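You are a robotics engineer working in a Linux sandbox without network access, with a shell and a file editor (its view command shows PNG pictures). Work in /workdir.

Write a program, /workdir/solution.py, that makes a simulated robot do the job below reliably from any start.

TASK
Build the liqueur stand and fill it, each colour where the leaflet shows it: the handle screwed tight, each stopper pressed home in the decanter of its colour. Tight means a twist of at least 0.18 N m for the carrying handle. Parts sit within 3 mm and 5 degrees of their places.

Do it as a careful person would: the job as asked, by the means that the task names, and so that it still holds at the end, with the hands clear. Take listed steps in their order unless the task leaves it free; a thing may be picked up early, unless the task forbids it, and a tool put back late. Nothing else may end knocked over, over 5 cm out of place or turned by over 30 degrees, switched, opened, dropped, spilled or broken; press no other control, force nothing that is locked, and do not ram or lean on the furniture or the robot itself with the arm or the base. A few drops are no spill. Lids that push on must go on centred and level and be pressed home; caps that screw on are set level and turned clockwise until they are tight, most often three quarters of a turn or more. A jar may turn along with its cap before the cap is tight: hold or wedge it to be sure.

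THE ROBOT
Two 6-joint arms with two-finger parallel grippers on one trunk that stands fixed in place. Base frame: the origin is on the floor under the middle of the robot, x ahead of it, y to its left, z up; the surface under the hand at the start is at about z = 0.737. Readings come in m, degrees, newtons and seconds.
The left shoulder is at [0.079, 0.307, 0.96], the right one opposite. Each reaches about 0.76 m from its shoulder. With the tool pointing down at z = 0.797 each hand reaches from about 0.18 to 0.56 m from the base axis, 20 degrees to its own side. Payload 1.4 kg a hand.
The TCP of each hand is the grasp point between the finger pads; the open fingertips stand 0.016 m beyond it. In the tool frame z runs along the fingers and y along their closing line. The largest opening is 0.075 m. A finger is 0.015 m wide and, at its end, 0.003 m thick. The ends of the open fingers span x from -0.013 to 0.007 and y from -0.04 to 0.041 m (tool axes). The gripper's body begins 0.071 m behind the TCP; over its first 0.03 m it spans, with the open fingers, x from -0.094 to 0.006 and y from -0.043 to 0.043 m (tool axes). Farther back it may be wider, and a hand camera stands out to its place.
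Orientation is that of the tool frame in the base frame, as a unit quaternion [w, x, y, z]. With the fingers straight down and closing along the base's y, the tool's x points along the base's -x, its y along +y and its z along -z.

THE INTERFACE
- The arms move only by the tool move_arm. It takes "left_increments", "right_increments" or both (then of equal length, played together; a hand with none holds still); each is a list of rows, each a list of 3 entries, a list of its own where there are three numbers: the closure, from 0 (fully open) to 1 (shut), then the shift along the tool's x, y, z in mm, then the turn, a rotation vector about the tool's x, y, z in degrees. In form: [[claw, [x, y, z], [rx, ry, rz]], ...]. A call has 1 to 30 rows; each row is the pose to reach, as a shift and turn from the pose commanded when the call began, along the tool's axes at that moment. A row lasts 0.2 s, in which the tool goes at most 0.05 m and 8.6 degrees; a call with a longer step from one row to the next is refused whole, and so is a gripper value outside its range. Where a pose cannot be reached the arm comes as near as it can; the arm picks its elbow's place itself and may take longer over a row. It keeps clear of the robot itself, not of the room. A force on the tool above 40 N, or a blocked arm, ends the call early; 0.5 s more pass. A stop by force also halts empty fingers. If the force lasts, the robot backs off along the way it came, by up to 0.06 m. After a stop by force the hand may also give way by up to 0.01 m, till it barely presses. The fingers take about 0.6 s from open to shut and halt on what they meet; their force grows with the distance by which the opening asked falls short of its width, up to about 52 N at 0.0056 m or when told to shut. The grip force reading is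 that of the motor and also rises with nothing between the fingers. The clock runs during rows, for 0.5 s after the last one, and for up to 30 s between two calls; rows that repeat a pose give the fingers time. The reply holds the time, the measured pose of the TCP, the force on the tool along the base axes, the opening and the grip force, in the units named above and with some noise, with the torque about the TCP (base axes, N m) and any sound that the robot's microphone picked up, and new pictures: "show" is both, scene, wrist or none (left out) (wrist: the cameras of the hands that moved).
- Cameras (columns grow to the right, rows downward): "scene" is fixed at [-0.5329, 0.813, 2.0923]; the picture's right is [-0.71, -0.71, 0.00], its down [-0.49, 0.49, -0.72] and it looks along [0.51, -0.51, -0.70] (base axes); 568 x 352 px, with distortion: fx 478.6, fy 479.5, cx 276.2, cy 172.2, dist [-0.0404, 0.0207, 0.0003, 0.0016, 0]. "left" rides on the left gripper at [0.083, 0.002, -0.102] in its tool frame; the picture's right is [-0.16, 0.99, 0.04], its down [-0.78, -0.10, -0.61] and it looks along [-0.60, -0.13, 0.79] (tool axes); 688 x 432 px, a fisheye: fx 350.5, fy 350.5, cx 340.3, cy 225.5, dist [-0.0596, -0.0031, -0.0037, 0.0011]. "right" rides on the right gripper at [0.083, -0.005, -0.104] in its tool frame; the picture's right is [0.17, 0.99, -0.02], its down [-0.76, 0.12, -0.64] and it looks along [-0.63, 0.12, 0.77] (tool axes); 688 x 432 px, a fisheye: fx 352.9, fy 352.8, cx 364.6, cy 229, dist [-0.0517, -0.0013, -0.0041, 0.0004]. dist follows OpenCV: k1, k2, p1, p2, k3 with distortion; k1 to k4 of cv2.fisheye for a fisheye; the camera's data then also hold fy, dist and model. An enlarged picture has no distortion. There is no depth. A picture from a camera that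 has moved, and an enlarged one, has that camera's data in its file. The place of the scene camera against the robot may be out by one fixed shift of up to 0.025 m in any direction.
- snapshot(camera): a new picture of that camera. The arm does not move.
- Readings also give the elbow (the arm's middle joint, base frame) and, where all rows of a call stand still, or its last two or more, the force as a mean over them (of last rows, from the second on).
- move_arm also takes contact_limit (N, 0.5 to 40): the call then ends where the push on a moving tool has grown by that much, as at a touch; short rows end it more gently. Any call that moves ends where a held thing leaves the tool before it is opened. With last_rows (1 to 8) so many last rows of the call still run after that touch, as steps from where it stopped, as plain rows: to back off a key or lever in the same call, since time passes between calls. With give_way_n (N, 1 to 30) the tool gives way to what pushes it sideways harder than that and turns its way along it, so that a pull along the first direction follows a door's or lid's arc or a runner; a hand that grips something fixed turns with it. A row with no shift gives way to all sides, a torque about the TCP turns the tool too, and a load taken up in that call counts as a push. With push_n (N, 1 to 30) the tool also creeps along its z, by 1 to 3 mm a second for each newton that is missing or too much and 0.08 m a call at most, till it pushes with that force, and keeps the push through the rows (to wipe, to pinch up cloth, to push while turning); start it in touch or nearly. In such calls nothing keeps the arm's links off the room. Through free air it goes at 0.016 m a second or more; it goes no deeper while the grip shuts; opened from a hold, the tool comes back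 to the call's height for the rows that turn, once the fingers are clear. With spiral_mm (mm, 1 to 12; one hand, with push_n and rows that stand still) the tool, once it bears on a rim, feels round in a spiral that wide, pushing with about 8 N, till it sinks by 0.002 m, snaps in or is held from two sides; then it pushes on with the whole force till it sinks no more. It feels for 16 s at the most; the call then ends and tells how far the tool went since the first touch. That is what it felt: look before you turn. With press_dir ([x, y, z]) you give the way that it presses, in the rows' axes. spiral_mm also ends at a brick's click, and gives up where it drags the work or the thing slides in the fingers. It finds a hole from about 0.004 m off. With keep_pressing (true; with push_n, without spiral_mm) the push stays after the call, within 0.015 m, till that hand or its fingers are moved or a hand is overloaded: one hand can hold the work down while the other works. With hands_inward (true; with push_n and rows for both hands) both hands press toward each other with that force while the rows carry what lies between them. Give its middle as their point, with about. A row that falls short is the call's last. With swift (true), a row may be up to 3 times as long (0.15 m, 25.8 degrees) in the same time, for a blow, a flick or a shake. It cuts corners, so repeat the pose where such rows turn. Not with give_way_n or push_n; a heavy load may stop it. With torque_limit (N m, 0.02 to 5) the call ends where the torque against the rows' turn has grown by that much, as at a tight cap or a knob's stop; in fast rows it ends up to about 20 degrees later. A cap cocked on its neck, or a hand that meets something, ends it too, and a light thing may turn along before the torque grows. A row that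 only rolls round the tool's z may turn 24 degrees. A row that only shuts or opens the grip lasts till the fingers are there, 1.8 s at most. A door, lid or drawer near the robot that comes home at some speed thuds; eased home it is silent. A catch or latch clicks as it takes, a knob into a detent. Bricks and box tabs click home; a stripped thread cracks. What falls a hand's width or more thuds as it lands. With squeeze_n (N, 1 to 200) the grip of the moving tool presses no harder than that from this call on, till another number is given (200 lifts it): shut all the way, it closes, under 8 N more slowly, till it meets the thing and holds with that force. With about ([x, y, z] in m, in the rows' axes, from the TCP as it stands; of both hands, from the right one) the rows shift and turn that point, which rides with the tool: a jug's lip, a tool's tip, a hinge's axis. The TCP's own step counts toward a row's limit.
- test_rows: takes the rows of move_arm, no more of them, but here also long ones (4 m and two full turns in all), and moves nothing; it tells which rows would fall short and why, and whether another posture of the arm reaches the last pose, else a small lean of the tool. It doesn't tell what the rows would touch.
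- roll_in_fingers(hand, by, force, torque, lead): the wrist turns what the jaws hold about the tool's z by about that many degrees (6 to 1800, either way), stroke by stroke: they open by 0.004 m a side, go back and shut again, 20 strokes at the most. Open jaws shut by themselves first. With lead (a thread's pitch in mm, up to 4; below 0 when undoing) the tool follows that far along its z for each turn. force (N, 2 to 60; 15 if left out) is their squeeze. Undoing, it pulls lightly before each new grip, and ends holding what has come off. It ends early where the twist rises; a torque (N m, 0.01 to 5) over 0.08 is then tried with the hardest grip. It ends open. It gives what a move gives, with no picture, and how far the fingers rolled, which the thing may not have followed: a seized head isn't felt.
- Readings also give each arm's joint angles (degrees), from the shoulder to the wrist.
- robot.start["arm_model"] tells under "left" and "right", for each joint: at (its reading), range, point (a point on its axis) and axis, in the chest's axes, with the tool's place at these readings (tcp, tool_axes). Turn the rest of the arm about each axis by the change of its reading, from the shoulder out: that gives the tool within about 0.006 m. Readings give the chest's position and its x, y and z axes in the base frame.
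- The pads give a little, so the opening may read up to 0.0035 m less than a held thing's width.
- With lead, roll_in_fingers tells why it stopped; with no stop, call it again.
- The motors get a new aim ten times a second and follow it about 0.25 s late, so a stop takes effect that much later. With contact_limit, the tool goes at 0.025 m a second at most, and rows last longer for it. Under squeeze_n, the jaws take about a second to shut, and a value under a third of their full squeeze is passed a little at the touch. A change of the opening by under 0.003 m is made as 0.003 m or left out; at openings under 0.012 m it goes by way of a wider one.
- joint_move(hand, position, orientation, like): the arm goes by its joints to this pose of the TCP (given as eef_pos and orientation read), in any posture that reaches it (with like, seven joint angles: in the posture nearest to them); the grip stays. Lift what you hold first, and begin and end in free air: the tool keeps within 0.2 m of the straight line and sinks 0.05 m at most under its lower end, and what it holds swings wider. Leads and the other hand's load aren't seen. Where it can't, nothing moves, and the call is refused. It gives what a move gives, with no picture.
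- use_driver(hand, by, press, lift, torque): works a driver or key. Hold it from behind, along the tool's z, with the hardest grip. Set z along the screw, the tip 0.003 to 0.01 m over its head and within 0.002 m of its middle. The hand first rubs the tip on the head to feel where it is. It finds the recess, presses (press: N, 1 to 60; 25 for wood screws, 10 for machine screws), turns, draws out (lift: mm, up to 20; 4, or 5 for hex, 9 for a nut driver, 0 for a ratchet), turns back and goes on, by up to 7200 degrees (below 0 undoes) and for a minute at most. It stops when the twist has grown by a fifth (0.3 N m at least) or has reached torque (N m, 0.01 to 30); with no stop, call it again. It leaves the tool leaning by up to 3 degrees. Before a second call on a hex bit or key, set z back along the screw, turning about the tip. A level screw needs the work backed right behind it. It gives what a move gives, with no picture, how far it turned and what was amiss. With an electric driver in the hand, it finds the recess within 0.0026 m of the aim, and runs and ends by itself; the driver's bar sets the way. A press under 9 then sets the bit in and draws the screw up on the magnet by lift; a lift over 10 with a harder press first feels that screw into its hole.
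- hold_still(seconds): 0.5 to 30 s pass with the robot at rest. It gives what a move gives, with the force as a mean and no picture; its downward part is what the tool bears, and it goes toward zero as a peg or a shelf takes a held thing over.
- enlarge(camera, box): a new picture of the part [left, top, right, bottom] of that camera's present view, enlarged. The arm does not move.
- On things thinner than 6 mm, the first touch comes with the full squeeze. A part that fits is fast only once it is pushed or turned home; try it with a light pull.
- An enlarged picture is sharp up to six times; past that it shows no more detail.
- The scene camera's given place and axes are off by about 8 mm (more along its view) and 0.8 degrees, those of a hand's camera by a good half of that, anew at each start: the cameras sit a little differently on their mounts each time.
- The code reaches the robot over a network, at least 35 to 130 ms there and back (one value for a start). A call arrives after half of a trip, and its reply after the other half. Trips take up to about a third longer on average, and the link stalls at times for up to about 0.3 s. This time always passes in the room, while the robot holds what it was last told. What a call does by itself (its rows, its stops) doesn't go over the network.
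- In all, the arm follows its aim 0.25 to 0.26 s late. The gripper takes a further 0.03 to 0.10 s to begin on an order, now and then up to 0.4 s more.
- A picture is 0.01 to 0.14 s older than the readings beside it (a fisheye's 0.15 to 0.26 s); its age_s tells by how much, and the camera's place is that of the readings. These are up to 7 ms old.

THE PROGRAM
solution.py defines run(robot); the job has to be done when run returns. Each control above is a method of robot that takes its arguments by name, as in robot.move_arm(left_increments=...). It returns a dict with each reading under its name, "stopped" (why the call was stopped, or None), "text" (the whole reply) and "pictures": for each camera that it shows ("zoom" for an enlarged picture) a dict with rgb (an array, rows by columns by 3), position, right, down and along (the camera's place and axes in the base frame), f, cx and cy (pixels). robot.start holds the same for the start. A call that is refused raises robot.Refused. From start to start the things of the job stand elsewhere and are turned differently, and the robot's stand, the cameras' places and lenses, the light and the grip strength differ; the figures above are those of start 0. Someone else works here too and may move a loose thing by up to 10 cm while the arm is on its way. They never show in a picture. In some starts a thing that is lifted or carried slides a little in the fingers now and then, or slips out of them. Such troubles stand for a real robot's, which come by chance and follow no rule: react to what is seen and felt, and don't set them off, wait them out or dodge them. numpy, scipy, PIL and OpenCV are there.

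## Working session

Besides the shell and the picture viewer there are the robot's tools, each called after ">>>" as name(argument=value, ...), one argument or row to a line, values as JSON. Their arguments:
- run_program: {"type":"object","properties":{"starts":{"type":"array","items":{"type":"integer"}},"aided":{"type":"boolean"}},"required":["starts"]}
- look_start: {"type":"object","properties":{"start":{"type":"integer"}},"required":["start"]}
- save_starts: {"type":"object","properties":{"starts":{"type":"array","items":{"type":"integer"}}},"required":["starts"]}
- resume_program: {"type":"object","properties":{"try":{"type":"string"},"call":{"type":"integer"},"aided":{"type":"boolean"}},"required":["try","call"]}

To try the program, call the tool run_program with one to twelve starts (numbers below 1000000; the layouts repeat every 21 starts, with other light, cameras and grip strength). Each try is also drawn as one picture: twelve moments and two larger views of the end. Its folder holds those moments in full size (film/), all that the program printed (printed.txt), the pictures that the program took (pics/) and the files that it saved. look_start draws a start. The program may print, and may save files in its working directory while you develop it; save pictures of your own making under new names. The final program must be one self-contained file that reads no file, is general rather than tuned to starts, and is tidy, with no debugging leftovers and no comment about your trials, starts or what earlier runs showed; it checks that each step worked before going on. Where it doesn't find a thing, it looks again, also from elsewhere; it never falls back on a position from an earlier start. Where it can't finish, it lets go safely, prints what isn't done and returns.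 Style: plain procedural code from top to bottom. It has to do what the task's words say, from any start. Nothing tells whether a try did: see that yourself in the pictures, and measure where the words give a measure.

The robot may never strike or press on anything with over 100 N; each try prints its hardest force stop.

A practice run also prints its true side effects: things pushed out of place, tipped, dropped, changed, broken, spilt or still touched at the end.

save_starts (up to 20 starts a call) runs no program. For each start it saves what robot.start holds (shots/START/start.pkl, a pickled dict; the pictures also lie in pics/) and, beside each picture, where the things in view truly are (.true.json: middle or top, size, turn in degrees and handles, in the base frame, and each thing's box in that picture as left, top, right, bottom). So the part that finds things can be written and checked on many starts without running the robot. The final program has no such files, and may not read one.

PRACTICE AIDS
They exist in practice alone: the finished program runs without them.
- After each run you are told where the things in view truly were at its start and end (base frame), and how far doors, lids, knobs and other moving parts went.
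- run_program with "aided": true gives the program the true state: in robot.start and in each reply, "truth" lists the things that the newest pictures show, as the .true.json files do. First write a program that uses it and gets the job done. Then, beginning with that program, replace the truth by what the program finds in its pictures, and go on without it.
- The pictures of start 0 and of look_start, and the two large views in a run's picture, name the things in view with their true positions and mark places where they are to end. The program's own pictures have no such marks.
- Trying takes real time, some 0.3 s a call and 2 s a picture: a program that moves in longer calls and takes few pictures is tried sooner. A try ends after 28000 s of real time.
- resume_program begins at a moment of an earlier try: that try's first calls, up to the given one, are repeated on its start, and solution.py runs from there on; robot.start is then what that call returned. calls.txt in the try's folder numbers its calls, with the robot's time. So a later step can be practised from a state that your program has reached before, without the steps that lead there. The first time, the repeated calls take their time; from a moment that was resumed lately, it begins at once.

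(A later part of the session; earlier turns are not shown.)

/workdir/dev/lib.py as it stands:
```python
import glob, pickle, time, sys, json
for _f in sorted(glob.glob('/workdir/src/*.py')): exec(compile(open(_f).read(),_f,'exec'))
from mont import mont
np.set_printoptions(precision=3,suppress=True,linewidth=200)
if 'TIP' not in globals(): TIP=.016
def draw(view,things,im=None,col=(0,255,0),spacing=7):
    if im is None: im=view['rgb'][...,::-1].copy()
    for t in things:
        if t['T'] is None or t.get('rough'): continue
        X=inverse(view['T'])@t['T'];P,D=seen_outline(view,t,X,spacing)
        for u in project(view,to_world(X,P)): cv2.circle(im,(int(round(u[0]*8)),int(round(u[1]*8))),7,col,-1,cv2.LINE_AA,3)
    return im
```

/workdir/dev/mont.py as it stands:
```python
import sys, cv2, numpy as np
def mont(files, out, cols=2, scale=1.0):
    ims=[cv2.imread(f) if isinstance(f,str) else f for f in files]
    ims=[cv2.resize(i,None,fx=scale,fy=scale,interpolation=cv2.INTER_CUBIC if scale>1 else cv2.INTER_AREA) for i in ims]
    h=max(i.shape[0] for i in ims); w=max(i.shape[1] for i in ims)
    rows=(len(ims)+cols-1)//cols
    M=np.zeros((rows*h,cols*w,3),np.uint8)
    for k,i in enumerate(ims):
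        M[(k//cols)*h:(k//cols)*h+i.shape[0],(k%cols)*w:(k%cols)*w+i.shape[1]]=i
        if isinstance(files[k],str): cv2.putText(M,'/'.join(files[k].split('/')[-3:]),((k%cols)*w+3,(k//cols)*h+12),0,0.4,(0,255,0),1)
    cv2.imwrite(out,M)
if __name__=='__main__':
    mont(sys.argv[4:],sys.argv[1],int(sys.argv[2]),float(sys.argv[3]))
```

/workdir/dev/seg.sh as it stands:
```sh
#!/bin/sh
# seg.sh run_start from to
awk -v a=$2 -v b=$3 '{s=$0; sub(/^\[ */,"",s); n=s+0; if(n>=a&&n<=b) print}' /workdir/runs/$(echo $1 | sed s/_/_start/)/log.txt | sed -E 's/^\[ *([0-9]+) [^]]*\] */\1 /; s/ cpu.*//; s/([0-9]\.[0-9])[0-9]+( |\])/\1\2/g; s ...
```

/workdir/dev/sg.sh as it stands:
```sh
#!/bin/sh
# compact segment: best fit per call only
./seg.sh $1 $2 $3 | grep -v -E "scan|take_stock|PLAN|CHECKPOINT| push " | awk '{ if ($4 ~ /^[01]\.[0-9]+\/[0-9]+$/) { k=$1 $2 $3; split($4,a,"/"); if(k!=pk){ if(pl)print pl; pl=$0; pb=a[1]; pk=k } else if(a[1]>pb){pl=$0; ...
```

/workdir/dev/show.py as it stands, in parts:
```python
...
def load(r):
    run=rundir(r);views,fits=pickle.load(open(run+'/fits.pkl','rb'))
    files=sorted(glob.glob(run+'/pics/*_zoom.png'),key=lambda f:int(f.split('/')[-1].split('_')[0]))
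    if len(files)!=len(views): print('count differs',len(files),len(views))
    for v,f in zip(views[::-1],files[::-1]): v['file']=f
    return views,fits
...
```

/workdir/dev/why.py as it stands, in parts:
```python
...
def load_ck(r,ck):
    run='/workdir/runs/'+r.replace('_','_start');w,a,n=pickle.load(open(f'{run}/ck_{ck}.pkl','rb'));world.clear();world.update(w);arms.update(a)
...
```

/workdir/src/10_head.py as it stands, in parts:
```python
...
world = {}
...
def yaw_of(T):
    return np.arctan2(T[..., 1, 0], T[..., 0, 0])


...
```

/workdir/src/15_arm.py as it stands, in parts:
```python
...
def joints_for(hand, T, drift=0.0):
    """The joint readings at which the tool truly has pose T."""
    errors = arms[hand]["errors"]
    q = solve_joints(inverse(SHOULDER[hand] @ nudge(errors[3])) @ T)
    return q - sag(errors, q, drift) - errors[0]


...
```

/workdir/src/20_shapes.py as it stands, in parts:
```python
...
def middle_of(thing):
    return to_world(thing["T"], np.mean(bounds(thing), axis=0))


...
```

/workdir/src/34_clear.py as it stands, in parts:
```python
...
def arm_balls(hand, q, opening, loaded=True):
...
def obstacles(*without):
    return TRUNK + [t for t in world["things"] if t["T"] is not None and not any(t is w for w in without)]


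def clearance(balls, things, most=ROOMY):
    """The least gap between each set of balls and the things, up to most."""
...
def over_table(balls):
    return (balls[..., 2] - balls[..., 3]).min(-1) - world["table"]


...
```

```bash
cd /workdir; cat src/60_grips.py src/30_fit.py
```

```text
# ---------------------------------------------------------------- choosing grips

# Where turned parts are gripped: the height and how much wider the fingers open, in mm, and how much less that is liked.
GRIP_PLACES = {"pillar": [(27, 13, 0), (27, 7, 1), (33, 9, 1.2)],
               "glass": [(48, 13, 0), (48, 6, 1), (52, 8, 1), (30, 8, 1.5)],
               "decanter": [(103, 13, 0), (108, 7, 1), (60, 10, 1.5)],
               "post": [(40, 13, 0)],
               "stopper": [(23, 13, 0), (23, 6, 1), (7, 8, 1.5)],
               "handle": [(104, 13, 0), (70, 34, 0.3), (108, 6, 1), (70, 10, 1), (45, 10, 1)]}
# How far toward the fingertips the part's axis may lie, in mm, and how much less that is liked.
BITES = [(3, 0), (8, 0.25), (11, 0.7), (13, 1.5)]
HOVER = 0.04
LEAD_IN = 0.022


def width_at(kind, height):
    heights, radii = sized(PROFILE[kind]).T
    return 2 * np.interp(height, heights, radii)


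def plate_webs():
    """The strips between the plate's four inner holes that the fingers can span: where they touch."""
    holes = [(np.array([x, y], float), r) for x, y, r in HOLES["plate"] if r > 10 and x * y == 0]
    return [(a + unit(b - a) * r, b + unit(a - b) * s, min(r, s) < 20)
            for (a, r), (b, s) in itertools.permutations(holes, 2) if length(a - b) - r - s < 60]


def grips_of(kind, awkward=False):
    """The grips on a kind of thing: the tool's pose in its frame, its width there, the opening, a cost."""
    grips = []
    if kind == "plate":
        for (a, b, narrow), tilt in itertools.product(plate_webs(), np.arange(0, 61, 4) * DEG):
            slope = 1 / (np.sin(tilt) + np.cos(tilt))
            inside = MM * np.array([7 - 10 * slope, 0, 26 - 10 * (slope + 1 / np.cos(tilt))])
            axes = about(2, np.arctan2(*(b - a) * [-1, 1])) @ about(1, np.pi - tilt)
            width = sized(length(b - a)) + (3 + 1.5 * narrow) * MM
            grips.append((pose(sized([*(a + b) / 2, 2.5]), axes) @ pose(-inside), width, min(width + 0.011, WIDEST),
                          4 * narrow + abs(tilt - 20 * DEG) + (8 + 24 * narrow) * max(tilt - 42 * DEG, 0)))
    else:
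        places = [place for place in GRIP_PLACES[kind] if awkward or place[2] < 1]
        for (height, spare, cost), (bite, more), tilt in itertools.product(places, BITES, np.arange(-135, 136, 7.5) * DEG):
            width = width_at(kind, sized(height))
            grips.append((pose(sized([0, 0, height]), about(1, np.pi - tilt)) @ pose((0, 0, -bite * MM)), width,
                          width + spare * MM, cost + more))
    return dict(zip(("T", "width", "opening", "cost"), map(np.array, zip(*grips))))


def slanting_grips(thing, count=20000):
    """Chance grips that meet a lying thing at a slant and can be reached; it swings into line as the fingers shut."""
    kind, chance = thing["kind"], world["chance"]
    height, spare, cost = np.array(GRIP_PLACES[kind])[chance.integers(len(GRIP_PLACES[kind]), size=count)].T
    slant, pinch = chance.uniform(-35, 35, count) * DEG, chance.uniform((-5, -2, 5), (6, 2, 14), (count, 3)) * MM
    axes = about(2, chance.uniform(0, 2 * np.pi, count)) @ about(0, slant) @ about(1, chance.uniform(0, 2 * np.pi, count))
    width = width_at(kind, sized(height))
    grips = {"T": pose(np.outer(sized(height + chance.uniform(-6, 6, count)), UP), axes) @ pose(-pinch), "width": width,
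             "opening": np.minimum(width + spare * MM + 0.012 * np.abs(slant), WIDEST),
             "cost": 1 + cost + 3 * slant ** 2 + (length(pinch) / 0.013) ** 4}
    grips = some_grips(grips, axes[:, :, 2] @ thing["T"][2, :3] < -0.3)
    cost = np.min([rate_tools(hand, thing["T"] @ grips["T"], grips["opening"], thing, thing["T"], HOVER) for hand in SIDE], axis=0)
    return some_grips(grips, np.argsort(cost + grips["cost"])[:min(np.isfinite(cost).sum(), 40)])


def any_grips(thing):
    """The grips that will do for just moving a thing elsewhere."""
    sets = [grips_of(thing["kind"], awkward=True)]
    while not upright(thing) and len(sets) < 80 and sum(len(grips["T"]) for grips in sets[1:]) < 40:
        sets.append(slanting_grips(thing))
    return {key: np.concatenate([grips[key] for grips in sets]) for key in sets[0]}


def some_grips(grips, which):
    return {key: values[which] for key, values in grips.items()}


def plain_grips(kind):
    """The usual grips on an upright thing: from above or from the side, with the camera below."""
    grips = grips_of(kind)
    return some_grips(grips, (grips["T"][:, 0, 2] > -0.3) & (grips["T"][:, 2, 2] < 0.1))


def spins_of(kind):
    """The turns about its own axis that leave a thing as it is."""
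    return pose(axes=about(2, np.arange(0, 360, 180 if kind == "plate" else 10) * DEG))


def way_out(tool):
    """The steepest way along which open fingers leave a thing without sweeping through it."""
    return unit(UP - tool[..., :3, 1] * tool[..., 2:3, 1])


def backed_off(tool, distance):
    return shifted(tool, way_out(tool) * distance)


def rate_tools(hand, tools, openings, thing, T, rise):
    """What it costs to have the tool at these poses round a thing at T, and to rise from there.

    Once the thing is held, the margins that its move was planned with may be used up.
    Poses like those in which something has failed cost more.
    """
    held = "in hand" in thing
    least_gap, least_angle = (-2 * MM, 0.0) if held else (MM, DEG)
    cost, q = np.full(len(tools), np.inf), joints_for(hand, tools)
    index = np.flatnonzero((leeway(q) > least_angle) & (tools[:, 2, 3] - 0.1 * tools[:, 2, 2] > world["table"] + 0.02))
    spare = np.minimum(leeway(q[index]), leeway(joints_for(hand, backed_off(tools[index], rise))) + least_angle)
    balls = arm_balls(hand, q[index], openings[index], loaded=False)
    gap = np.where(spare > least_angle, np.minimum(over_table(balls) * (1 if held else 3), 0.014), -1.0)
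    # The plate's rest is open in the middle, where the plate is gripped.
    others, itself = obstacles(thing, *known("rest") * (thing["kind"] == "plate")), [] if held else [dict(thing, T=T)]
    for share in (0, 0.2, 0.5, 1):
        alive = gap > least_gap
        raised = balls[alive] + share * rise * way_out(tools[index[alive]])[:, None] @ np.eye(3, 4)
        gap[alive] = np.minimum.reduce([gap[alive], clearance(raised, others, 0.014), 5 * clearance(raised, itself, 0.003)])
    ease = np.maximum([gap / MM, spare / DEG], -2)
    risk = (1.5 * np.exp(-ease / 6) + 4 * np.exp(-ease / 1.5)).sum(0)
    cost[index] = np.where(gap > least_gap, risk, np.inf)
    for apart in (tools - tool for tried, tool in world["failures"] if tried == hand):
        cost += 1.5 * np.exp(-(length(apart[:, :2, 3]) / 0.04) ** 2 - (apart[:, :3, :3] ** 2).sum((1, 2)))
    return cost + 0.6 * (1 + tools[:, 2, 2]) + 4 * tools[:, 2, 1] ** 2


def rate_grips(hand, thing, T, grips, rise=HOVER):
    """For each grip on a thing at pose T: the cost and the tool's pose at the best turn about its axis."""
    tools = T @ spins_of(thing["kind"]) @ grips["T"][:, None]
    openings = np.repeat(grips["opening"], tools.shape[1])
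    cost = rate_tools(hand, tools.reshape(-1, 4, 4), openings, thing, T, rise).reshape(tools.shape[:2])
    return cost.min(1), tools[np.arange(len(tools)), cost.argmin(1)]


# ---------------------------------------------------------------- fitting shapes to pictures

def project(view, points):
    """Pixels of points given in the camera's frame."""
    return view["f"] * points[..., :2] / np.maximum(points[..., 2:], 1e-3) + view["centre"]


def in_picture(view, pixels, border=3):
    return ((pixels > border) & (pixels < np.array(view["rgb"].shape[1::-1]) - 1 - border)).all(-1)


def sample(image, pixels):
    pixels = np.asarray(pixels, np.float32)
    flat = pixels.reshape(-1, pixels.shape[-2], 2)
    values = cv2.remap(image, flat, None, cv2.INTER_LINEAR, borderMode=cv2.BORDER_REPLICATE)
    return values.reshape(pixels.shape[:-1] + image.shape[2:])


def contrast(view, blur):
    """Brightness and two colour differences, weighted so that a change of colour counts most."""
    if blur not in view["cache"]:
        mix = np.array([[0.2, 0.2, 0.2], [1.0, -1.0, 0.0], [0.5, 0.5, -1.0]], np.float32)
        view["cache"][blur] = cv2.GaussianBlur(cv2.transform(view["rgb"].astype(np.float32), mix), (0, 0), blur)
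    return view["cache"][blur]


def unhidden(view, points, skip=None):
    """Which points (camera frame) are hidden neither by the fingers nor by another known thing."""
    free = np.ones(len(points), bool)
    for thing in view["fingers"] + world["things"]:
        if thing is not skip and thing["T"] is not None and not thing.get("rough"):
            local = inverse(thing["T"]) @ view["T"]
            margin = 0.8 * MM if thing["kind"] == "fingers" or thing["kind"] in PROFILE else -MM
            free[free] = ~hides(thing, local[:3, 3], to_world(local, points[free]), margin)
    return free


def seen_outline(view, thing, X, spacing):
    """The edge points of a thing at pose X in the camera's frame that this picture can show."""
    eye = inverse(X)[:3, 3]
    pixel = max(to_world(X, np.mean(bounds(thing), axis=0))[2], 0.08) / view["f"]
    points, along = outline(thing["kind"], eye, min(spacing * pixel, 5 * MM), pixel)
    placed = to_world(X, points)
    keep = in_picture(view, project(view, placed), 5) & (placed[:, 2] > 0.02)
    keep[keep] = unhidden(view, placed[keep], thing)
    return points[keep], along[keep]


def pixels_and_normals(view, X, points, along):
    pixels = project(view, to_world(X, points))
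    tangent = unit(project(view, to_world(X, points + 1e-4 * along)) - pixels)
    return pixels, tangent[:, ::-1] * [1, -1]


def edge_profiles(view, pixels, normals, reach):
    """Edge strength across each outline point; edges that run another way count less."""
    blur = 0.8 if reach < 5 else 1.4 if reach < 14 else 2.5
    image = contrast(view, blur)
    offsets = np.linspace(-1.2, 1.2, 25) * reach
    tangent = normals[:, None, ::-1] * [1, -1] * blur
    across = normals[:, None] * blur * 0.7
    middle = pixels[:, None] + normals[:, None] * offsets[:, None]
    a, b, c, d = (sample(image, middle + i * across + j * tangent) for i in (1, -1) for j in (1, -1))
    return offsets, np.maximum(length(a + b - c - d) - 0.7 * length(a - b + c - d), 0)


def nearest_edges(view, pixels, normals, reach):
    """For each outline point: how far off its edge lies, and how clear that edge is (0 to 1)."""
    offsets, strength = edge_profiles(view, pixels, normals, reach)
    before, here, after = strength[:, :-2], strength[:, 1:-1], strength[:, 2:]
    merit = np.sqrt(here) * (here >= before) * (here > after) * np.exp(-0.5 * (offsets[1:-1] / reach / 0.8) ** 2)
    best = np.arange(len(pixels)), merit.argmax(1)
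    a, b, c = before[best], here[best], after[best]
    fine = np.clip(0.5 * (a - c) / np.minimum(a - 2 * b + c, -1e-6), -0.5, 0.5)
    return offsets[1:-1][best[1]] + fine * (offsets[1] - offsets[0]), (merit[best] > 0) * b ** 2 / (b ** 2 + 50)


def edge_map(view, shrink):
    """How clearly an edge of each of eight directions passes each pixel of the shrunk picture."""
    key = ("edges", shrink)
    if key not in view["cache"]:
        image = cv2.resize(contrast(view, 0.8), None, fx=1 / shrink, fy=1 / shrink, interpolation=cv2.INTER_AREA)
        gx, gy = cv2.Sobel(image, -1, 1, 0, scale=0.25), cv2.Sobel(image, -1, 0, 1, scale=0.25)
        total = np.ones((1, 3), np.float32)
        xx, xy, yy = (cv2.transform(g, total) for g in (gx * gx, gx * gy, gy * gy))
        layers = []
        for angle in np.arange(8) * np.pi / 4:
            match = np.maximum(((xx - yy) * float(np.cos(angle)) + xy * float(2 * np.sin(angle))) / (xx + yy + 60), 0)
            layers.append((255 * cv2.GaussianBlur(match * match, (0, 0), 0.7)).astype(np.uint8))
        view["cache"][key] = np.array(layers)
    return view["cache"][key]


def edge_support(view, pixels, normals, shrink):
    layers = edge_map(view, shrink)
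    layer = np.rint(np.arctan2(normals[..., 1], normals[..., 0]) * 8 / np.pi).astype(int) % 8
    cell = np.clip(((pixels + 0.5) / shrink).astype(np.int32), 0, np.array(layers.shape[:0:-1]) - 1)
    return layers[layer, cell[..., 1], cell[..., 0]] / np.float32(255)


def slide_outline(view, thing, X, doubt, ways):
    """Shift the thing along two ways (camera frame), within doubt, to where its outline fits best."""
    points, along = seen_outline(view, thing, X, 9)
    if len(points) < 12:
        return X
    normals = pixels_and_normals(view, X, points, along)[1]
    points = to_world(X, points)
    pixel = points[:, 2].mean() / view["f"]
    shrink = 1 if doubt < 10 * pixel else 2 if doubt < 30 * pixel else 4
    steps = np.linspace(-doubt, doubt, 2 * int(doubt / pixel / shrink) + 3)
    shifts = np.array(list(itertools.product(steps, steps))) @ ways.T
    score = edge_support(view, project(view, points + shifts[:, None]), normals, shrink).mean(1)
    return shifted(X, shifts[np.argmax(score * (1 - 0.12 * (length(shifts) / doubt) ** 2))])


def fit(view, thing, spread, doubt=0.0, reaches=(9, 5, 3, 2, 2), axes=np.eye(3), guess=None):
    """Fit a thing's outline to one picture, starting from a guessed pose or else from where it is thought to be.

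    spread is how far its turn (degrees) and place (mm) may be out, along the axes and about its
    middle. Returns its pose in the camera's frame, the share of its outline that was matched,
    and the information that the picture holds on that pose; None where too little of it shows.
    """
    centre, guess = pose(np.mean(bounds(thing), axis=0)), thing["T"] if guess is None else guess
    start = inverse(view["T"]) @ guess
    stiffness = np.kron(np.eye(2), guess[:3, :3].T @ axes) / (np.asarray(spread) * np.repeat([DEG, MM], 3))
    stiffness = stiffness @ stiffness.T
    shifts = view["T"][:3, :3].T @ axes * spread[3:] / max(spread[3:])
    most_visible = np.linalg.svd(np.cross(unit((start @ centre)[:3, 3]), shifts.T))[0][:, :2]
    X = slide_outline(view, thing, start, doubt, shifts @ most_visible) if doubt else start
    for reach in reaches:
        points, along = seen_outline(view, thing, X, 7)
        if len(points) < 12:
            return None
        pixels, normals = pixels_and_normals(view, X, points, along)
        offset, clear = nearest_edges(view, pixels, normals, reach)
        found = pixels + normals * offset[:, None]
        # Neighbouring edge points err together, so many of them count as few.
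        worth = min(1.0, 40 / len(points)) / 0.4 ** 2
        for _ in range(3):
            placed = to_world(X, points)
            miss = ((found - project(view, placed)) * normals).sum(1)
            slope = np.column_stack([normals, -(normals * placed[:, :2]).sum(1) / placed[:, 2]])
            slope = (slope * view["f"] / placed[:, 2:]) @ X[:3, :3]
            J = np.hstack([np.cross(points - centre[:3, 3], slope), slope])
            weight = worth * clear / (1 + (miss / (0.15 + 0.3 * reach)) ** 2) ** 1.5
            info = J.T @ (J * weight[:, None])
            pull = as_nudge(inverse(X @ centre) @ start @ centre)
            step = np.linalg.solve(info + stiffness, J.T @ (weight * miss) + stiffness @ pull)
            X = X @ centre @ nudge(step) @ inverse(centre)
    tolerance = max(1.0, 0.15 * MM * view["f"] / placed[:, 2].mean())
    return {"X": X, "T": view["T"] @ X, "match": float(np.mean(clear * (np.abs(miss) < tolerance))),
            "info": info, "centre": centre, "count": len(points)}


def best_of(fits):
    return max(filter(None, fits), key=lambda found: found["match"], default=None)
```

```bash
cd /workdir/dev; ./sg.sh 031_208 205 275 | cut -c1-220 | head -120
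```

```text
205 glide l [-0.2 2.2 -35.7] miss [-1.4 -1.1 -0.3] Fz 1.7 w 28.2 
206 measure pillar 0.72/513 d [0.6 1.1 -0.3] [57.1 -4.5 -0.1] foot [379.9 59.1 7.7]
207 glide l [2.0 2.5 -4.] miss [-0.5 -0.6 -0.2] Fz 1.1 w 28.2 
209 glide l [-0.1 -2.5 39.9] miss [1.2 1.8 -2.1] Fz -1.7 w 15.0 
210 in_hand pillar 0.80/311 d [1.3 -0.8 0.0] [57.1 -4.5 0.2] foot [382.3 57.5 45.3]
210 < pick True
210 > lead_in left dict
213 in_hand pillar 0.77/296 d [0.7 -0.0 -0.1] [-40.1 -40.8 -0.0] foot [427.1 67.3 32.2]
214 glide l [-1.5 -1.4 -9.9] miss [0.4 0.4 1.8] Fz 1.1 w 15.0 
214 > sink left [406.4 46.7 765.3] dict 0
215 glide l [-0.6 -0.4 -17.3] miss [-0.2 -0.0 1.0] Fz 1.3 w 15.0 
215 < sink True
215 < lead_in True
217 glide l [-1.5 1.4 39.9] miss [0.2 -0.6 -0.6] Fz -2.2 w 28.0 
217 > sits_in left pillarbrass dict
218 sits_in pillar 0.77/401 d [-0.1 -0.4 -0.5] [-40.5 -40.4 0.2] foot [425.7 65.3 8.1]
218 < sits_in True
218 MOVE pillar 2.0 left base [402.0 41.7 763.5] [0.3 0.3 -0.8] [0.7 -0.7 -0.] grip [-9.5 0. 33.4] 29
218 > pick dict
222 measure pillar 0.73/425 d [-1.2 -0.7 0.0] [-40.6 -40.3 0.1] foot [424.5 64.5 8.2]
223 glide l [-2.5 -0.9 -2.4] miss [0.1 -0.5 0.5] Fz 1.6 w 28.0 
224 glide l [-0.1 0.5 -36.5] miss [2.7 0.7 8.7] Fz 9.2 w 28.0 
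225 glide l [-2.7 -0.7 -8.7] miss [5.2 0.5 7.3] Fz 11.8 w 27.8 
226 glide l [-5.2 -0.5 -7.3] miss [6.0 0.4 6.3] Fz 13.9 w 27.8 
227 glide l [-0.2 0.2 40.] miss [-5.0 -1.3 -13.5] Fz 2.5 w 28.0 
227 < pick False
227 MOVE pillar 2.9 right base [398.2 38.3 763.2] [0.5 0.5 -0.7] [-0.7 0.7 0.0] grip [9.1 0. 37.1] 29
227 > pick dict
232 measure glass 0.37/135 d [4.8 0.8 1.4] [56.3 10.5 -0.2] foot [194.5 220.7 29.5]
232 > forget glasspink
232 < forget None
237 measure pillar 0.80/383 d [0.0 0.5 -1.0] [-40.5 -40.4 0.0] foot [424.5 65.0 7.2]
238 glide r [1.0 -0.6 -1.7] miss [-0.4 1.0 0.4] Fz 1.6 w 28.2 
239 glide r [0.1 -0.8 -36.4] miss [0.5 1.8 0.5] Fz 1.2 w 28.2 
240 measure pillar 0.13/382 d [-1.9 0.9 0.4] [-40.8 -40.1 -0.4] foot [422.7 65.8 7.8]
241 glide r [-0.5 -1.8 -4.5] miss [1.9 3.1 2.4] Fz 2.3 w 28.2 
242 glide r [-1.9 -3.1 -2.4] miss [2.1 3.4 2.1] Fz 0. w 28.2 
243 glide r [-2.1 -3.4 -2.1] miss [1.8 2.8 2.2] Fz 0.6 w 28.2 
246 glide r [0.3 -0.3 40.] miss [-2.5 -1.8 -4.0] Fz -4. w 29.0 
246 < pick False
251 measure pillar 0.02/155 d [-9.0 9.3 -0.0] [-40.0 -40.9 0.0] foot [415.3 74.6 7.2]
251 > forget pillarbrass
251 < forget None
253 MOVE pillar 3.0 right base [425.0 95.5 763.3] [0.3 0.6 -0.7] [-0.8 0.4 0.0] grip [9.1 0. 37.1] 29
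253 > pick dict
257 measure glass 0.34/212 d [5.5 -9.6 1.5] [35.1 -45.2 0.0] foot [567.8 210.6 50.6]
257 > forget glasspink
257 < forget None
260 measure pillar 0.78/383 d [1.5 -0.8 -1.1] [-28.4 -49.7 0.] foot [444.8 127.1 7.3]
261 glide r [3.3 0.5 -3.6] miss [-1.4 1.1 -0.2] Fz 1.3 w 29.0 
262 glide r [0.8 -0.7 -35.7] miss [-0.6 0.2 0.3] Fz 1.7 w 29.0 
263 measure pillar 0.82/358 d [-1.1 0.8 -0.0] [-28.3 -49.8 0.0] foot [443.6 127.9 7.3]
264 glide r [-0.5 0.5 -4.4] miss [0.9 -0.5 0.5] Fz 1.2 w 29.0 
266 glide r [0.7 -0.4 39.9] miss [-1.4 -0.6 -4.1] Fz -2. w 14.8 
267 in_hand pillar 0.85/285 d [1.8 -0.3 0.6] [-28.2 -49.8 0.8] foot [444.6 126.4 43.3]
267 < pick True
267 > lead_in right dict
271 in_hand pillar 0.84/270 d [0.0 -0.3 -0.1] [0.3 -0.4] foot [434.5 -147.2 45.5]
272 stand base 0.81/203 d [0.6 0.6 -0.8] [-0.0 0.0] foot [548.4 -90.6 -0.0]
273 glide r [-0.9 0.2 -19.1] miss [1.1 1.1 -0.1] Fz 0.3 w 14.8 
274 in_hand pillar 0.82/270 d [-0.0 0.3 0.0] [0.3 -0.3] foot [434.7 -145.6 26.3]
274 stand base 0.93/65 d [-0.8 0.6 -0.] [0. -0.] foot [547.6 -90.0 -0.0]
274 > sink right [428.1 -140.8 793.9] dict 4
275 glide r [-1.9 -1.1 -11.3] miss [0.9 0.0 1.1] Fz 0.9 w 14.8 
```

```bash
cd /workdir/dev; ./sg.sh 031_208 195 205 | cut -c1-200; ls ../runs/031_start208/pics | awk -F_ '$1>=216 && $1<=252' | tr '\n' ' '; cat show.py; ls ../runs/031_start208
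```

```text
195 glide l [1.0 -0.5 -9.5] miss [-0.3 -0.4 -0.2] Fz -0.5 w 15.2 
196 glide l [0.3 0.4 -6.1] miss [-0.4 -0.2 1.3] Fz 1.3 w 15.2 
196 < sink True
196 < lead_in True
198 glide l [-0.0 0.0 40.] miss [0.1 -0.9 -1.5] Fz -0.4 w 28.2 
198 > sits_in left pillarbrass dict
199 sits_in pillar 0.73/387 d [0.5 -0.8 0.0] [-0.0 0.2] foot [450.9 -9.3 11.4]
199 < sits_in True
199 < bring pillarbrass
199 > bring pillar dict ()
199 MOVE pillar 4.2 left table [408.3 54.9 764.8] [0.0 0.0 -1.] [0.0 0.9 0.0] grip [-11. 0. 27.9] 29
199 > pick dict
203 measure pillar 0.75/404 d [-1.1 0.0 -0.1] [57.1 -4.6 -0.0] foot [379.3 57.9 8.0]
204 glide l [0.1 -0.9 -1.2] miss [0.3 0.0 -0.2] Fz -0.4 w 28.2 
205 glide l [-0.2 2.2 -35.7] miss [-1.4 -1.1 -0.3] Fz 1.7 w 28.2 
216_zoom.json 216_zoom.png 220_zoom.json 220_zoom.png 221_zoom.json 221_zoom.png 224_zoom.json 224_zoom.png 226_zoom.json 226_zoom.png 231_zoom.json 231_zoom.png 234_zoom.json 234_zoom.png 235_zoom.json 235_zoom.png 239_zoom.json 239_zoom.png 243_zoom.json 243_zoom.png 246_zoom.json 246_zoom.png 252_zoom.json 252_zoom.png # usage: show.py out cols scale run:filter ... ; filter = python expr over n,kind,by,match
import sys,pickle,cv2,glob,numpy as np
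from mont import mont
def rundir(r): return '/workdir/runs/'+r.replace('_','_start') if 'start' not in r else r
def load(r):
    run=rundir(r);views,fits=pickle.load(open(run+'/fits.pkl','rb'))
    files=sorted(glob.glob(run+'/pics/*_zoom.png'),key=lambda f:int(f.split('/')[-1].split('_')[0]))
    if len(files)!=len(views): print('count differs',len(files),len(views))
    for v,f in zip(views[::-1],files[::-1]): v['file']=f
    return views,fits
if __name__=='__main__':
  ims=[]
  for a in sys.argv[4:]:
    r,ex=a.split(':',1);views,fits=load(r)
    for v in views:
        F=[f for f in fits if f['n']==v['n']];f=max(F,key=lambda f:f['match']) if F else dict(n=v['n'],kind='',by=v['by'],match=0,pix=[])
        if eval(ex,{},f):
            im=cv2.imread(v.get('file',''))
            if im is None: continue
            for u in f['pix']: cv2.circle(im,(int(round(u[0]*8)),int(round(u[1]*8))),6,(0,255,0),-1,cv2.LINE_AA,3)
            cv2.putText(im,f"{r} {v['n']} {f['by']} {f['kind']} {f['match']:.2f}",(5,24),0,.8,(0,0,255),2);ims.append(im)
  print(len(ims));mont(ims[:40],'/workdir/v/'+sys.argv[1]+'.png',int(sys.argv[2]),float(sys.argv[3]))
calls.txt
ck_114.pkl
ck_145.pkl
ck_173.pkl
ck_199.pkl
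ck_218.pkl
ck_227.pkl
ck_253.pkl
ck_279.pkl
ck_300.pkl
ck_327.pkl
ck_354.pkl
ck_518.pkl
ck_545.pkl
ck_572.pkl
ck_598.pkl
ck_627.pkl
ck_650.pkl
ck_674.pkl
ck_699.pkl
ck_726.pkl
ck_772.pkl
ck_793.pkl
ck_845.pkl
film
film.png
fits.pkl
log.txt
pics
printed.txt
solution.py
truth.pkl
```

```bash
cd /workdir/dev; python3 show.py a 3 0.6 '031_208:n in (203,218,222,237,240,251)'; python3 - <<'E'
import why,numpy as np
print(open('why.py').read()[:1500])
E
```

```text
6
# why.py run ck kind colour : why can a thing not be picked?
from lib import *
def load_ck(r,ck):
    run='/workdir/runs/'+r.replace('_','_start');w,a,n=pickle.load(open(f'{run}/ck_{ck}.pkl','rb'));world.clear();world.update(w);arms.update(a)
def why(thing,T,rise=HOVER):
    G=grips_of(thing['kind'],True)
    for hand in SIDE:
        tools=(T@spins_of(thing['kind'])@G['T'][:,None]).reshape(-1,4,4);op=np.repeat(G['opening'],len(tools)//len(G['T']))
        low=over_table(placed_balls(tools,hand_balls(hand,op)));q=joints_for(hand,tools);lw=leeway(q);lw2=leeway(joints_for(hand,shifted(tools,UP*rise)))
        a=low>.0005;b=a&(lw>DEG);c=b&(lw2>0)
        print(hand,'table ok',a.sum(),'reach',b.sum(),'best leeway',np.degrees(lw[a].max()).round(1) if a.any() else None,'rise',c.sum(),np.degrees(np.minimum(lw,lw2)[a].max()).round(1),end=' ')
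        if c.any():
            B=arm_balls(hand,q[c],op[c],False);ok=np.ones(c.sum(),bool)
            for t in obstacles(thing)+[dict(thing,T=T,self=1)]:
                g=np.min([clearance(B+[0,0,u,0],[t],.014) for u in np.linspace(0,rise,3)],0)*(5 if 'self' in t else 1)
                if (g<MM).any(): print(f"[{t['kind']}{'*' if 'self' in t else ''} {(g<MM).sum()}]",end=' ')
                ok&=g>MM
            print('free',ok.sum(),end='')
        print(' cost',rate_grips(hand,thing,T,G,rise)[0].min())
if __name__=='__main__':
    load_ck(*sys.argv[1:3])
    for t in known(sys.argv[3]):
        print(t['kind'],t['colour'],middle_of(t),t['T
```

View /workdir/v/a.png

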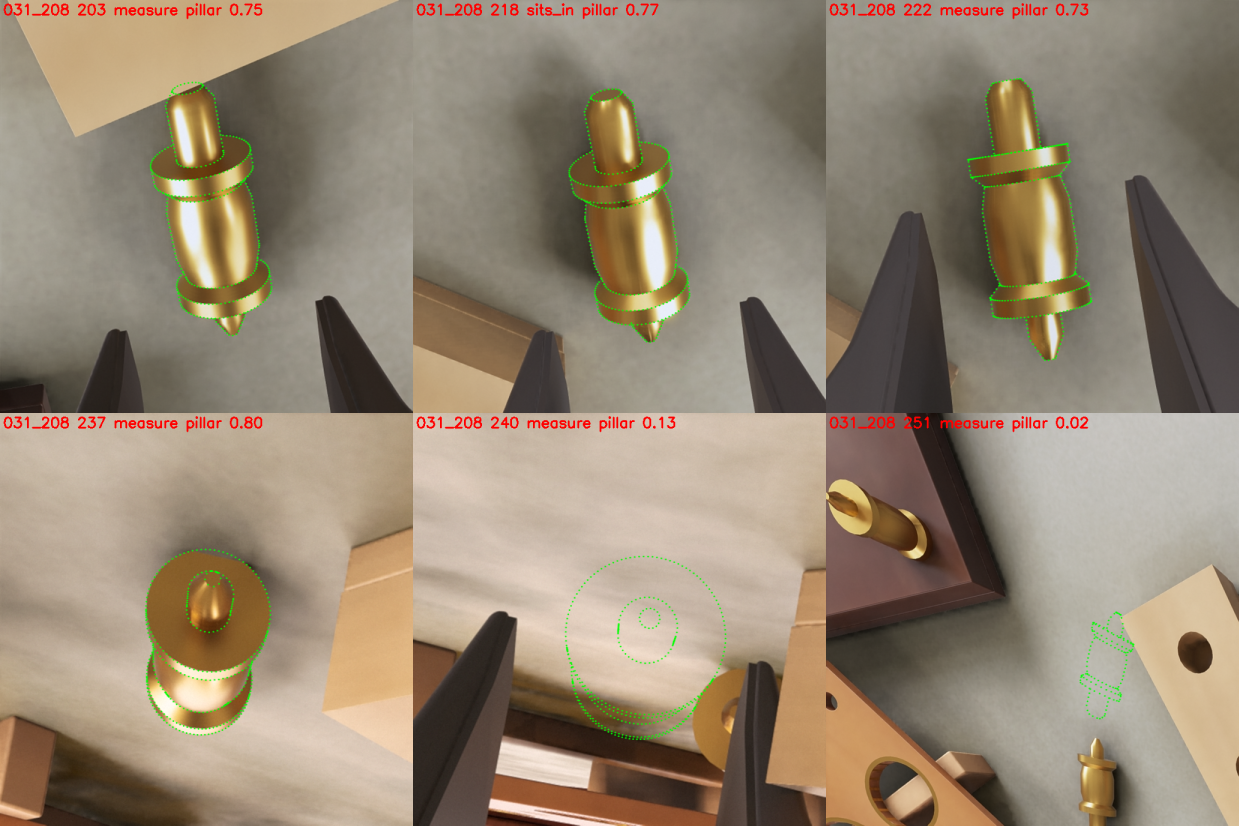

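```bash
cd /workdir/dev; cat ../src/34_clear.py; python3 - <<'E'
from why import *
load_ck('031_208',227)
print(world['failures'])
hand,tool=world['failures'][-1]
q=joints_for(hand,tool[None])
B=arm_balls(hand,q,np.array([0.029]),False)
for t in obstacles():
    g=clearance(B,[t],0.05)
    if g<0.04: print(t['kind'],t.get('sort'),g,t['T'][:3,3],np.degrees(yaw_of(t['T'])),t.get('box'))
print(over_table(B),world['table'])
import pickle
tr=pickle.load(open('/workdir/runs/031_start208/truth.pkl','rb'));print(tr)
E
```

```text
# ---------------------------------------------------------------- keeping clear of things
# The arm is a set of balls: x, y, z and radius, in mm.

FINGER_BALLS = np.array([(x, r, z, r) for z, r, far, count in (
    (13.5, 1.5, -6, 4), (10, 1.8, -10, 4), (5, 2.2, -15, 4), (-1, 2.6, -21, 4), (-8, 3.3, -28, 4),
    (-16, 4.3, -36, 4), (-26, 6.2, -46, 4), (-37, 8.5, -58, 4), (-49, 11, -84, 5))
    for x in np.linspace(far + r, 7 - r, count)])
BODY_BALLS = np.array(
    [(x, y, -73, 22) for x in (-79, -56, -33, -10) for y in (-29, 0, 29)]
    + [(-44, 0, z, 35) for z in (-105, -130, -155, -180)] + [(-84, 0, -100, 20)]
    + [(x, 0, -125, 16) for x in (0, 20, 40, 60)])
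CAMERA_BALLS = np.array([(x, 0, -18, 16) for x in (-5, 5)])
LINK_BALLS = {1: [(0, 0, z, 48) for z in (190, 264)], 2: [(x, 0, 60, 43) for x in (50, 100, 150, 200, 245)],
              3: [(35, 0, 35, 38), (74, 0, 50, 40), (74, 0, 85, 40)]}
TRUNK = [{"kind": "trunk", "T": pose(), "box": [(-0.3, -wide, 0), (front, wide, top)], "rough": True}
         for front, wide, top in ((0.13, 0.38, 0.99), (0.17, 0.48, 0.86))]
ROOMY = 0.04


def placed_balls(T, balls):
    centres = balls[..., :3] @ np.swapaxes(T[..., :3, :3], -1, -2) + T[..., None, :3, 3]
    return np.concatenate([centres, np.broadcast_to(balls[..., 3:], centres.shape[:-1] + (1,))], axis=-1)


def hand_balls(hand, opening):
    camera = placed_balls(camera_mount(hand), CAMERA_BALLS * MM)
    balls = np.vstack([FINGER_BALLS * MM, FINGER_BALLS * MM * [1, -1, 1, 1], BODY_BALLS * MM, camera])
    slide = np.sign(balls * [0, 1, 0, 0]) * (np.arange(len(balls)) < 2 * len(FINGER_BALLS))[:, None]
    return balls + slide * np.asarray(opening)[..., None, None] / 2


def thing_balls(kind):
    if kind in SLAB:
        a, b, c = sized(SLAB[kind])
        return np.array([(x, y, c / 2, c / 2) for x in np.linspace(-a, a, 11) for y in np.linspace(-b, b, 8)])
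    profile = sized(PROFILE[kind])
    profile = np.vstack([profile, (profile[1:] + profile[:-1])[np.diff(profile[:, 0]) > 0.02] / 2])
    return np.array([(r * np.cos(a), r * np.sin(a), z, 0) for z, r in profile for a in np.arange(8) * np.pi / 4])


def arm_balls(hand, q, opening, loaded=True):
    frames = true_frames(hand, arms[hand]["errors"], q)
    parts = [placed_balls(frames[-1], hand_balls(hand, opening))]
    parts += [placed_balls(frames[j], np.array(balls) * MM) for j, balls in LINK_BALLS.items()]
    held = arms[hand]["held"]
    if loaded and held:
        parts.append(placed_balls(frames[-1] @ held["in hand"], thing_balls(held["kind"])))
    return np.concatenate(parts, axis=-2)


def obstacles(*without):
    return TRUNK + [t for t in world["things"] if t["T"] is not None and not any(t is w for w in without)]


def clearance(balls, things, most=ROOMY):
    """The least gap between each set of balls and the things, up to most."""
    flat = balls.reshape(-1, 4)
    gaps = np.full(len(flat), most)
    lows, highs = (np.ascontiguousarray(flat[:, :3].T + way * (flat[:, 3] + most)) for way in (-1, 1))
    for thing in things:
        corners = corners_of(thing)
        near = np.flatnonzero(((lows < corners.max(0)[:, None]) & (highs > corners.min(0)[:, None])).all(0))
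        if len(near):
            gaps[near] = np.minimum(gaps[near], distance(thing, to_local(thing["T"], flat[near, :3])) - flat[near, 3])
    return gaps.reshape(balls.shape[:-1]).min(-1)


def over_table(balls):
    return (balls[..., 2] - balls[..., 3]).min(-1) - world["table"]


def room_around(hand, q):
    """The gap between the arm with its load and everything else, for postures q."""
    arm, other = arms[hand], OTHER[hand]
    balls = arm_balls(hand, q, max(arm["width"], arm["opening"]))
    gap = np.minimum(clearance(balls, obstacles(arm["held"])), over_table(balls))
    theirs = arm_balls(other, arms[other]["q"], WIDEST, loaded=False)
    theirs = theirs[(theirs[:, 3] > 0.025) | (np.arange(len(theirs)) % 6 == 0)]
    apart = cdist(balls[..., :3].reshape(-1, 3), theirs[:, :3]) - theirs[:, 3]
    return np.minimum(gap, (apart.min(1).reshape(balls.shape[:-1]) - balls[..., 3]).min(-1) - 0.04)


def effort(step):
    """About how many metres the hand's farthest part goes in a change of posture."""
    return length(step * [0.6, 0.45, 0.35, 0.28, 0.22, 0.14])


def tightness(hand, a, b):
    """The least gap on the way from posture a to b, and how far the hand goes close to things."""
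    count = int(effort(b - a) / 0.012) + 2
    gaps = room_around(hand, np.linspace(a, b, count))
    return gaps.min(), 0.012 * ((1 - gaps / ROOMY) ** 2).sum()


def route(hand, goal):
    """Postures that lead clear of everything to the goal, or None."""
    start, chance = arms[hand]["q"], world["chance"]
    ends = np.array([start, goal])
    needed = min(0.014, room_around(hand, ends).min() - 2 * MM)
    tools = tool_at(hand, ends)
    inward = unit((SHOULDER[hand][:3, 3] - tools[:, :3, 3]) * [1, 1, 0])
    nodes = np.vstack([ends] + [joints_for(hand, shifted(tools, UP * up + inward * back - tools[:, :3, 2] * out))
                                for up, back, out in ((0.04, 0, 0), (0.09, 0.01, 0), (0.15, 0.04, 0),
                                                      (0.06, 0.06, 0), (0.02, 0, 0.06), (0.17, 0.13, 0))])
    nodes = nodes[(leeway(nodes) > -6 * DEG * (nodes[:, 2] < JOINT_RANGE[0, 2])) | (np.arange(len(nodes)) < 2)]
    tested = {}
    for _ in range(4):
        costs = effort(nodes[:, None] - nodes) + 0.06
        for _ in range(60):
            for pair, cost in tested.items():
                costs[pair] = costs[pair[::-1]] = cost
            total, before = dijkstra(costs, indices=0, return_predecessors=True)
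            if total[1] > 100:
                break
            path = [1]
            while path[0]:
                path.insert(0, before[path[0]])
            fresh = [pair for pair in zip(path, path[1:]) if pair not in tested]
            if not fresh:
                return nodes[path[1:]]
            for pair in fresh:
                least, close = tightness(hand, *nodes[list(pair)])
                tested[pair] = costs[pair] + 6 * close if least > needed else 1e3
        extra = ends[chance.integers(2, size=300)] + chance.normal(size=(300, 6)) * chance.uniform(0.1, 0.6, (300, 1))
        extra = extra[leeway(extra) > 0]
        nodes = np.vstack([nodes, extra[room_around(hand, extra) > 0.03][:14]])
    return None


[('left', array([[ 0.615,  0.707,  0.351,  0.402],
       [ 0.613, -0.708,  0.352,  0.042],
       [ 0.497, -0.002, -0.868,  0.764],
       [ 0.   ,  0.   ,  0.   ,  1.   ]]))]
trunk None [0.039] [0. 0. 0.] 0.0 [(-0.3, -0.38, 0), (0.13, 0.38, 0.99)]
base None [0.022] [ 0.548 -0.091  0.747] -6.963545497251018 None
pillar None [0.032] [ 0.45  -0.008  0.757] 103.31968245091217 None
pillar None [0.005] [0.425 0.065 0.754] 135.4791407336581 None
stopper None [0.022] [ 0.348 -0.092  0.76 ] 9.1215383779015 None
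[0.002] 0.7457622260025278
(None, None)
```

```bash
cd /workdir/dev; ls ../runs/031_start208/film; sed -n 222,232p ../runs/031_start208/calls.txt | cut -c1-200; grep -n "^224\|^225\|^226" ../runs/031_start208/log.txt | cut -c1-300; python3 - <<'E'
from why import *
load_ck('031_208',227)
for t in world['things']: print(t['kind'],t.get('colour'),middle_of(t) if t['T'] is not None else None,t.get('rough'),t.get('mounted'))
E
```

```text
00_0s.png
01_46s.png
02_107s.png
03_156s.png
04_230s.png
05_322s.png
06_495s.png
07_690s.png
08_853s.png
09_999s.png
10_1229s.png
11_1336s.png
222 365.3 s enlarge
223 366.8 s move_arm
224 368.5 s move_arm
225 369.6 s move_arm
226 371.1 s move_arm
227 372.8 s move_arm
228 378.6 s move_arm
229 382.6 s move_arm
230 384.0 s move_arm
231 384.1 s enlarge
232 384.6 s enlarge
base None [ 0.548 -0.091  0.781] None True
leaflet None [ 0.809 -0.013  0.894] None None
decanter blue [ 0.678 -0.277  0.807] None None
decanter pink [ 0.407 -0.313  0.807] None None
glass pink [ 0.385 -0.184  0.775] None None
handle brass [ 0.564 -0.317  0.762] None None
pillar brass [ 0.645 -0.174  0.782] None True
plate wood [0.55  0.164 0.769] None None
stopper blue [0.285 0.191 0.759] None None
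pillar brass [ 0.662 -0.034  0.782] None True
pillar brass [ 0.45  -0.008  0.782] None True
pillar brass [0.407 0.047 0.754] None None
rest None [0.55  0.164 0.757] True None
glass pink [ 0.542 -0.514  0.775] None None
glass blue [ 0.727 -0.409  0.775] None None
glass pink [ 0.497 -0.405  0.775] None None
glass blue [ 0.642 -0.428  0.775] None None
glass blue [ 0.535 -0.251  0.775] None None
stopper pink [ 0.359 -0.11   0.76 ] None None
glass pink [0.571 0.262 0.803] None None
glass pink [0.218 0.225 0.774] None None
```

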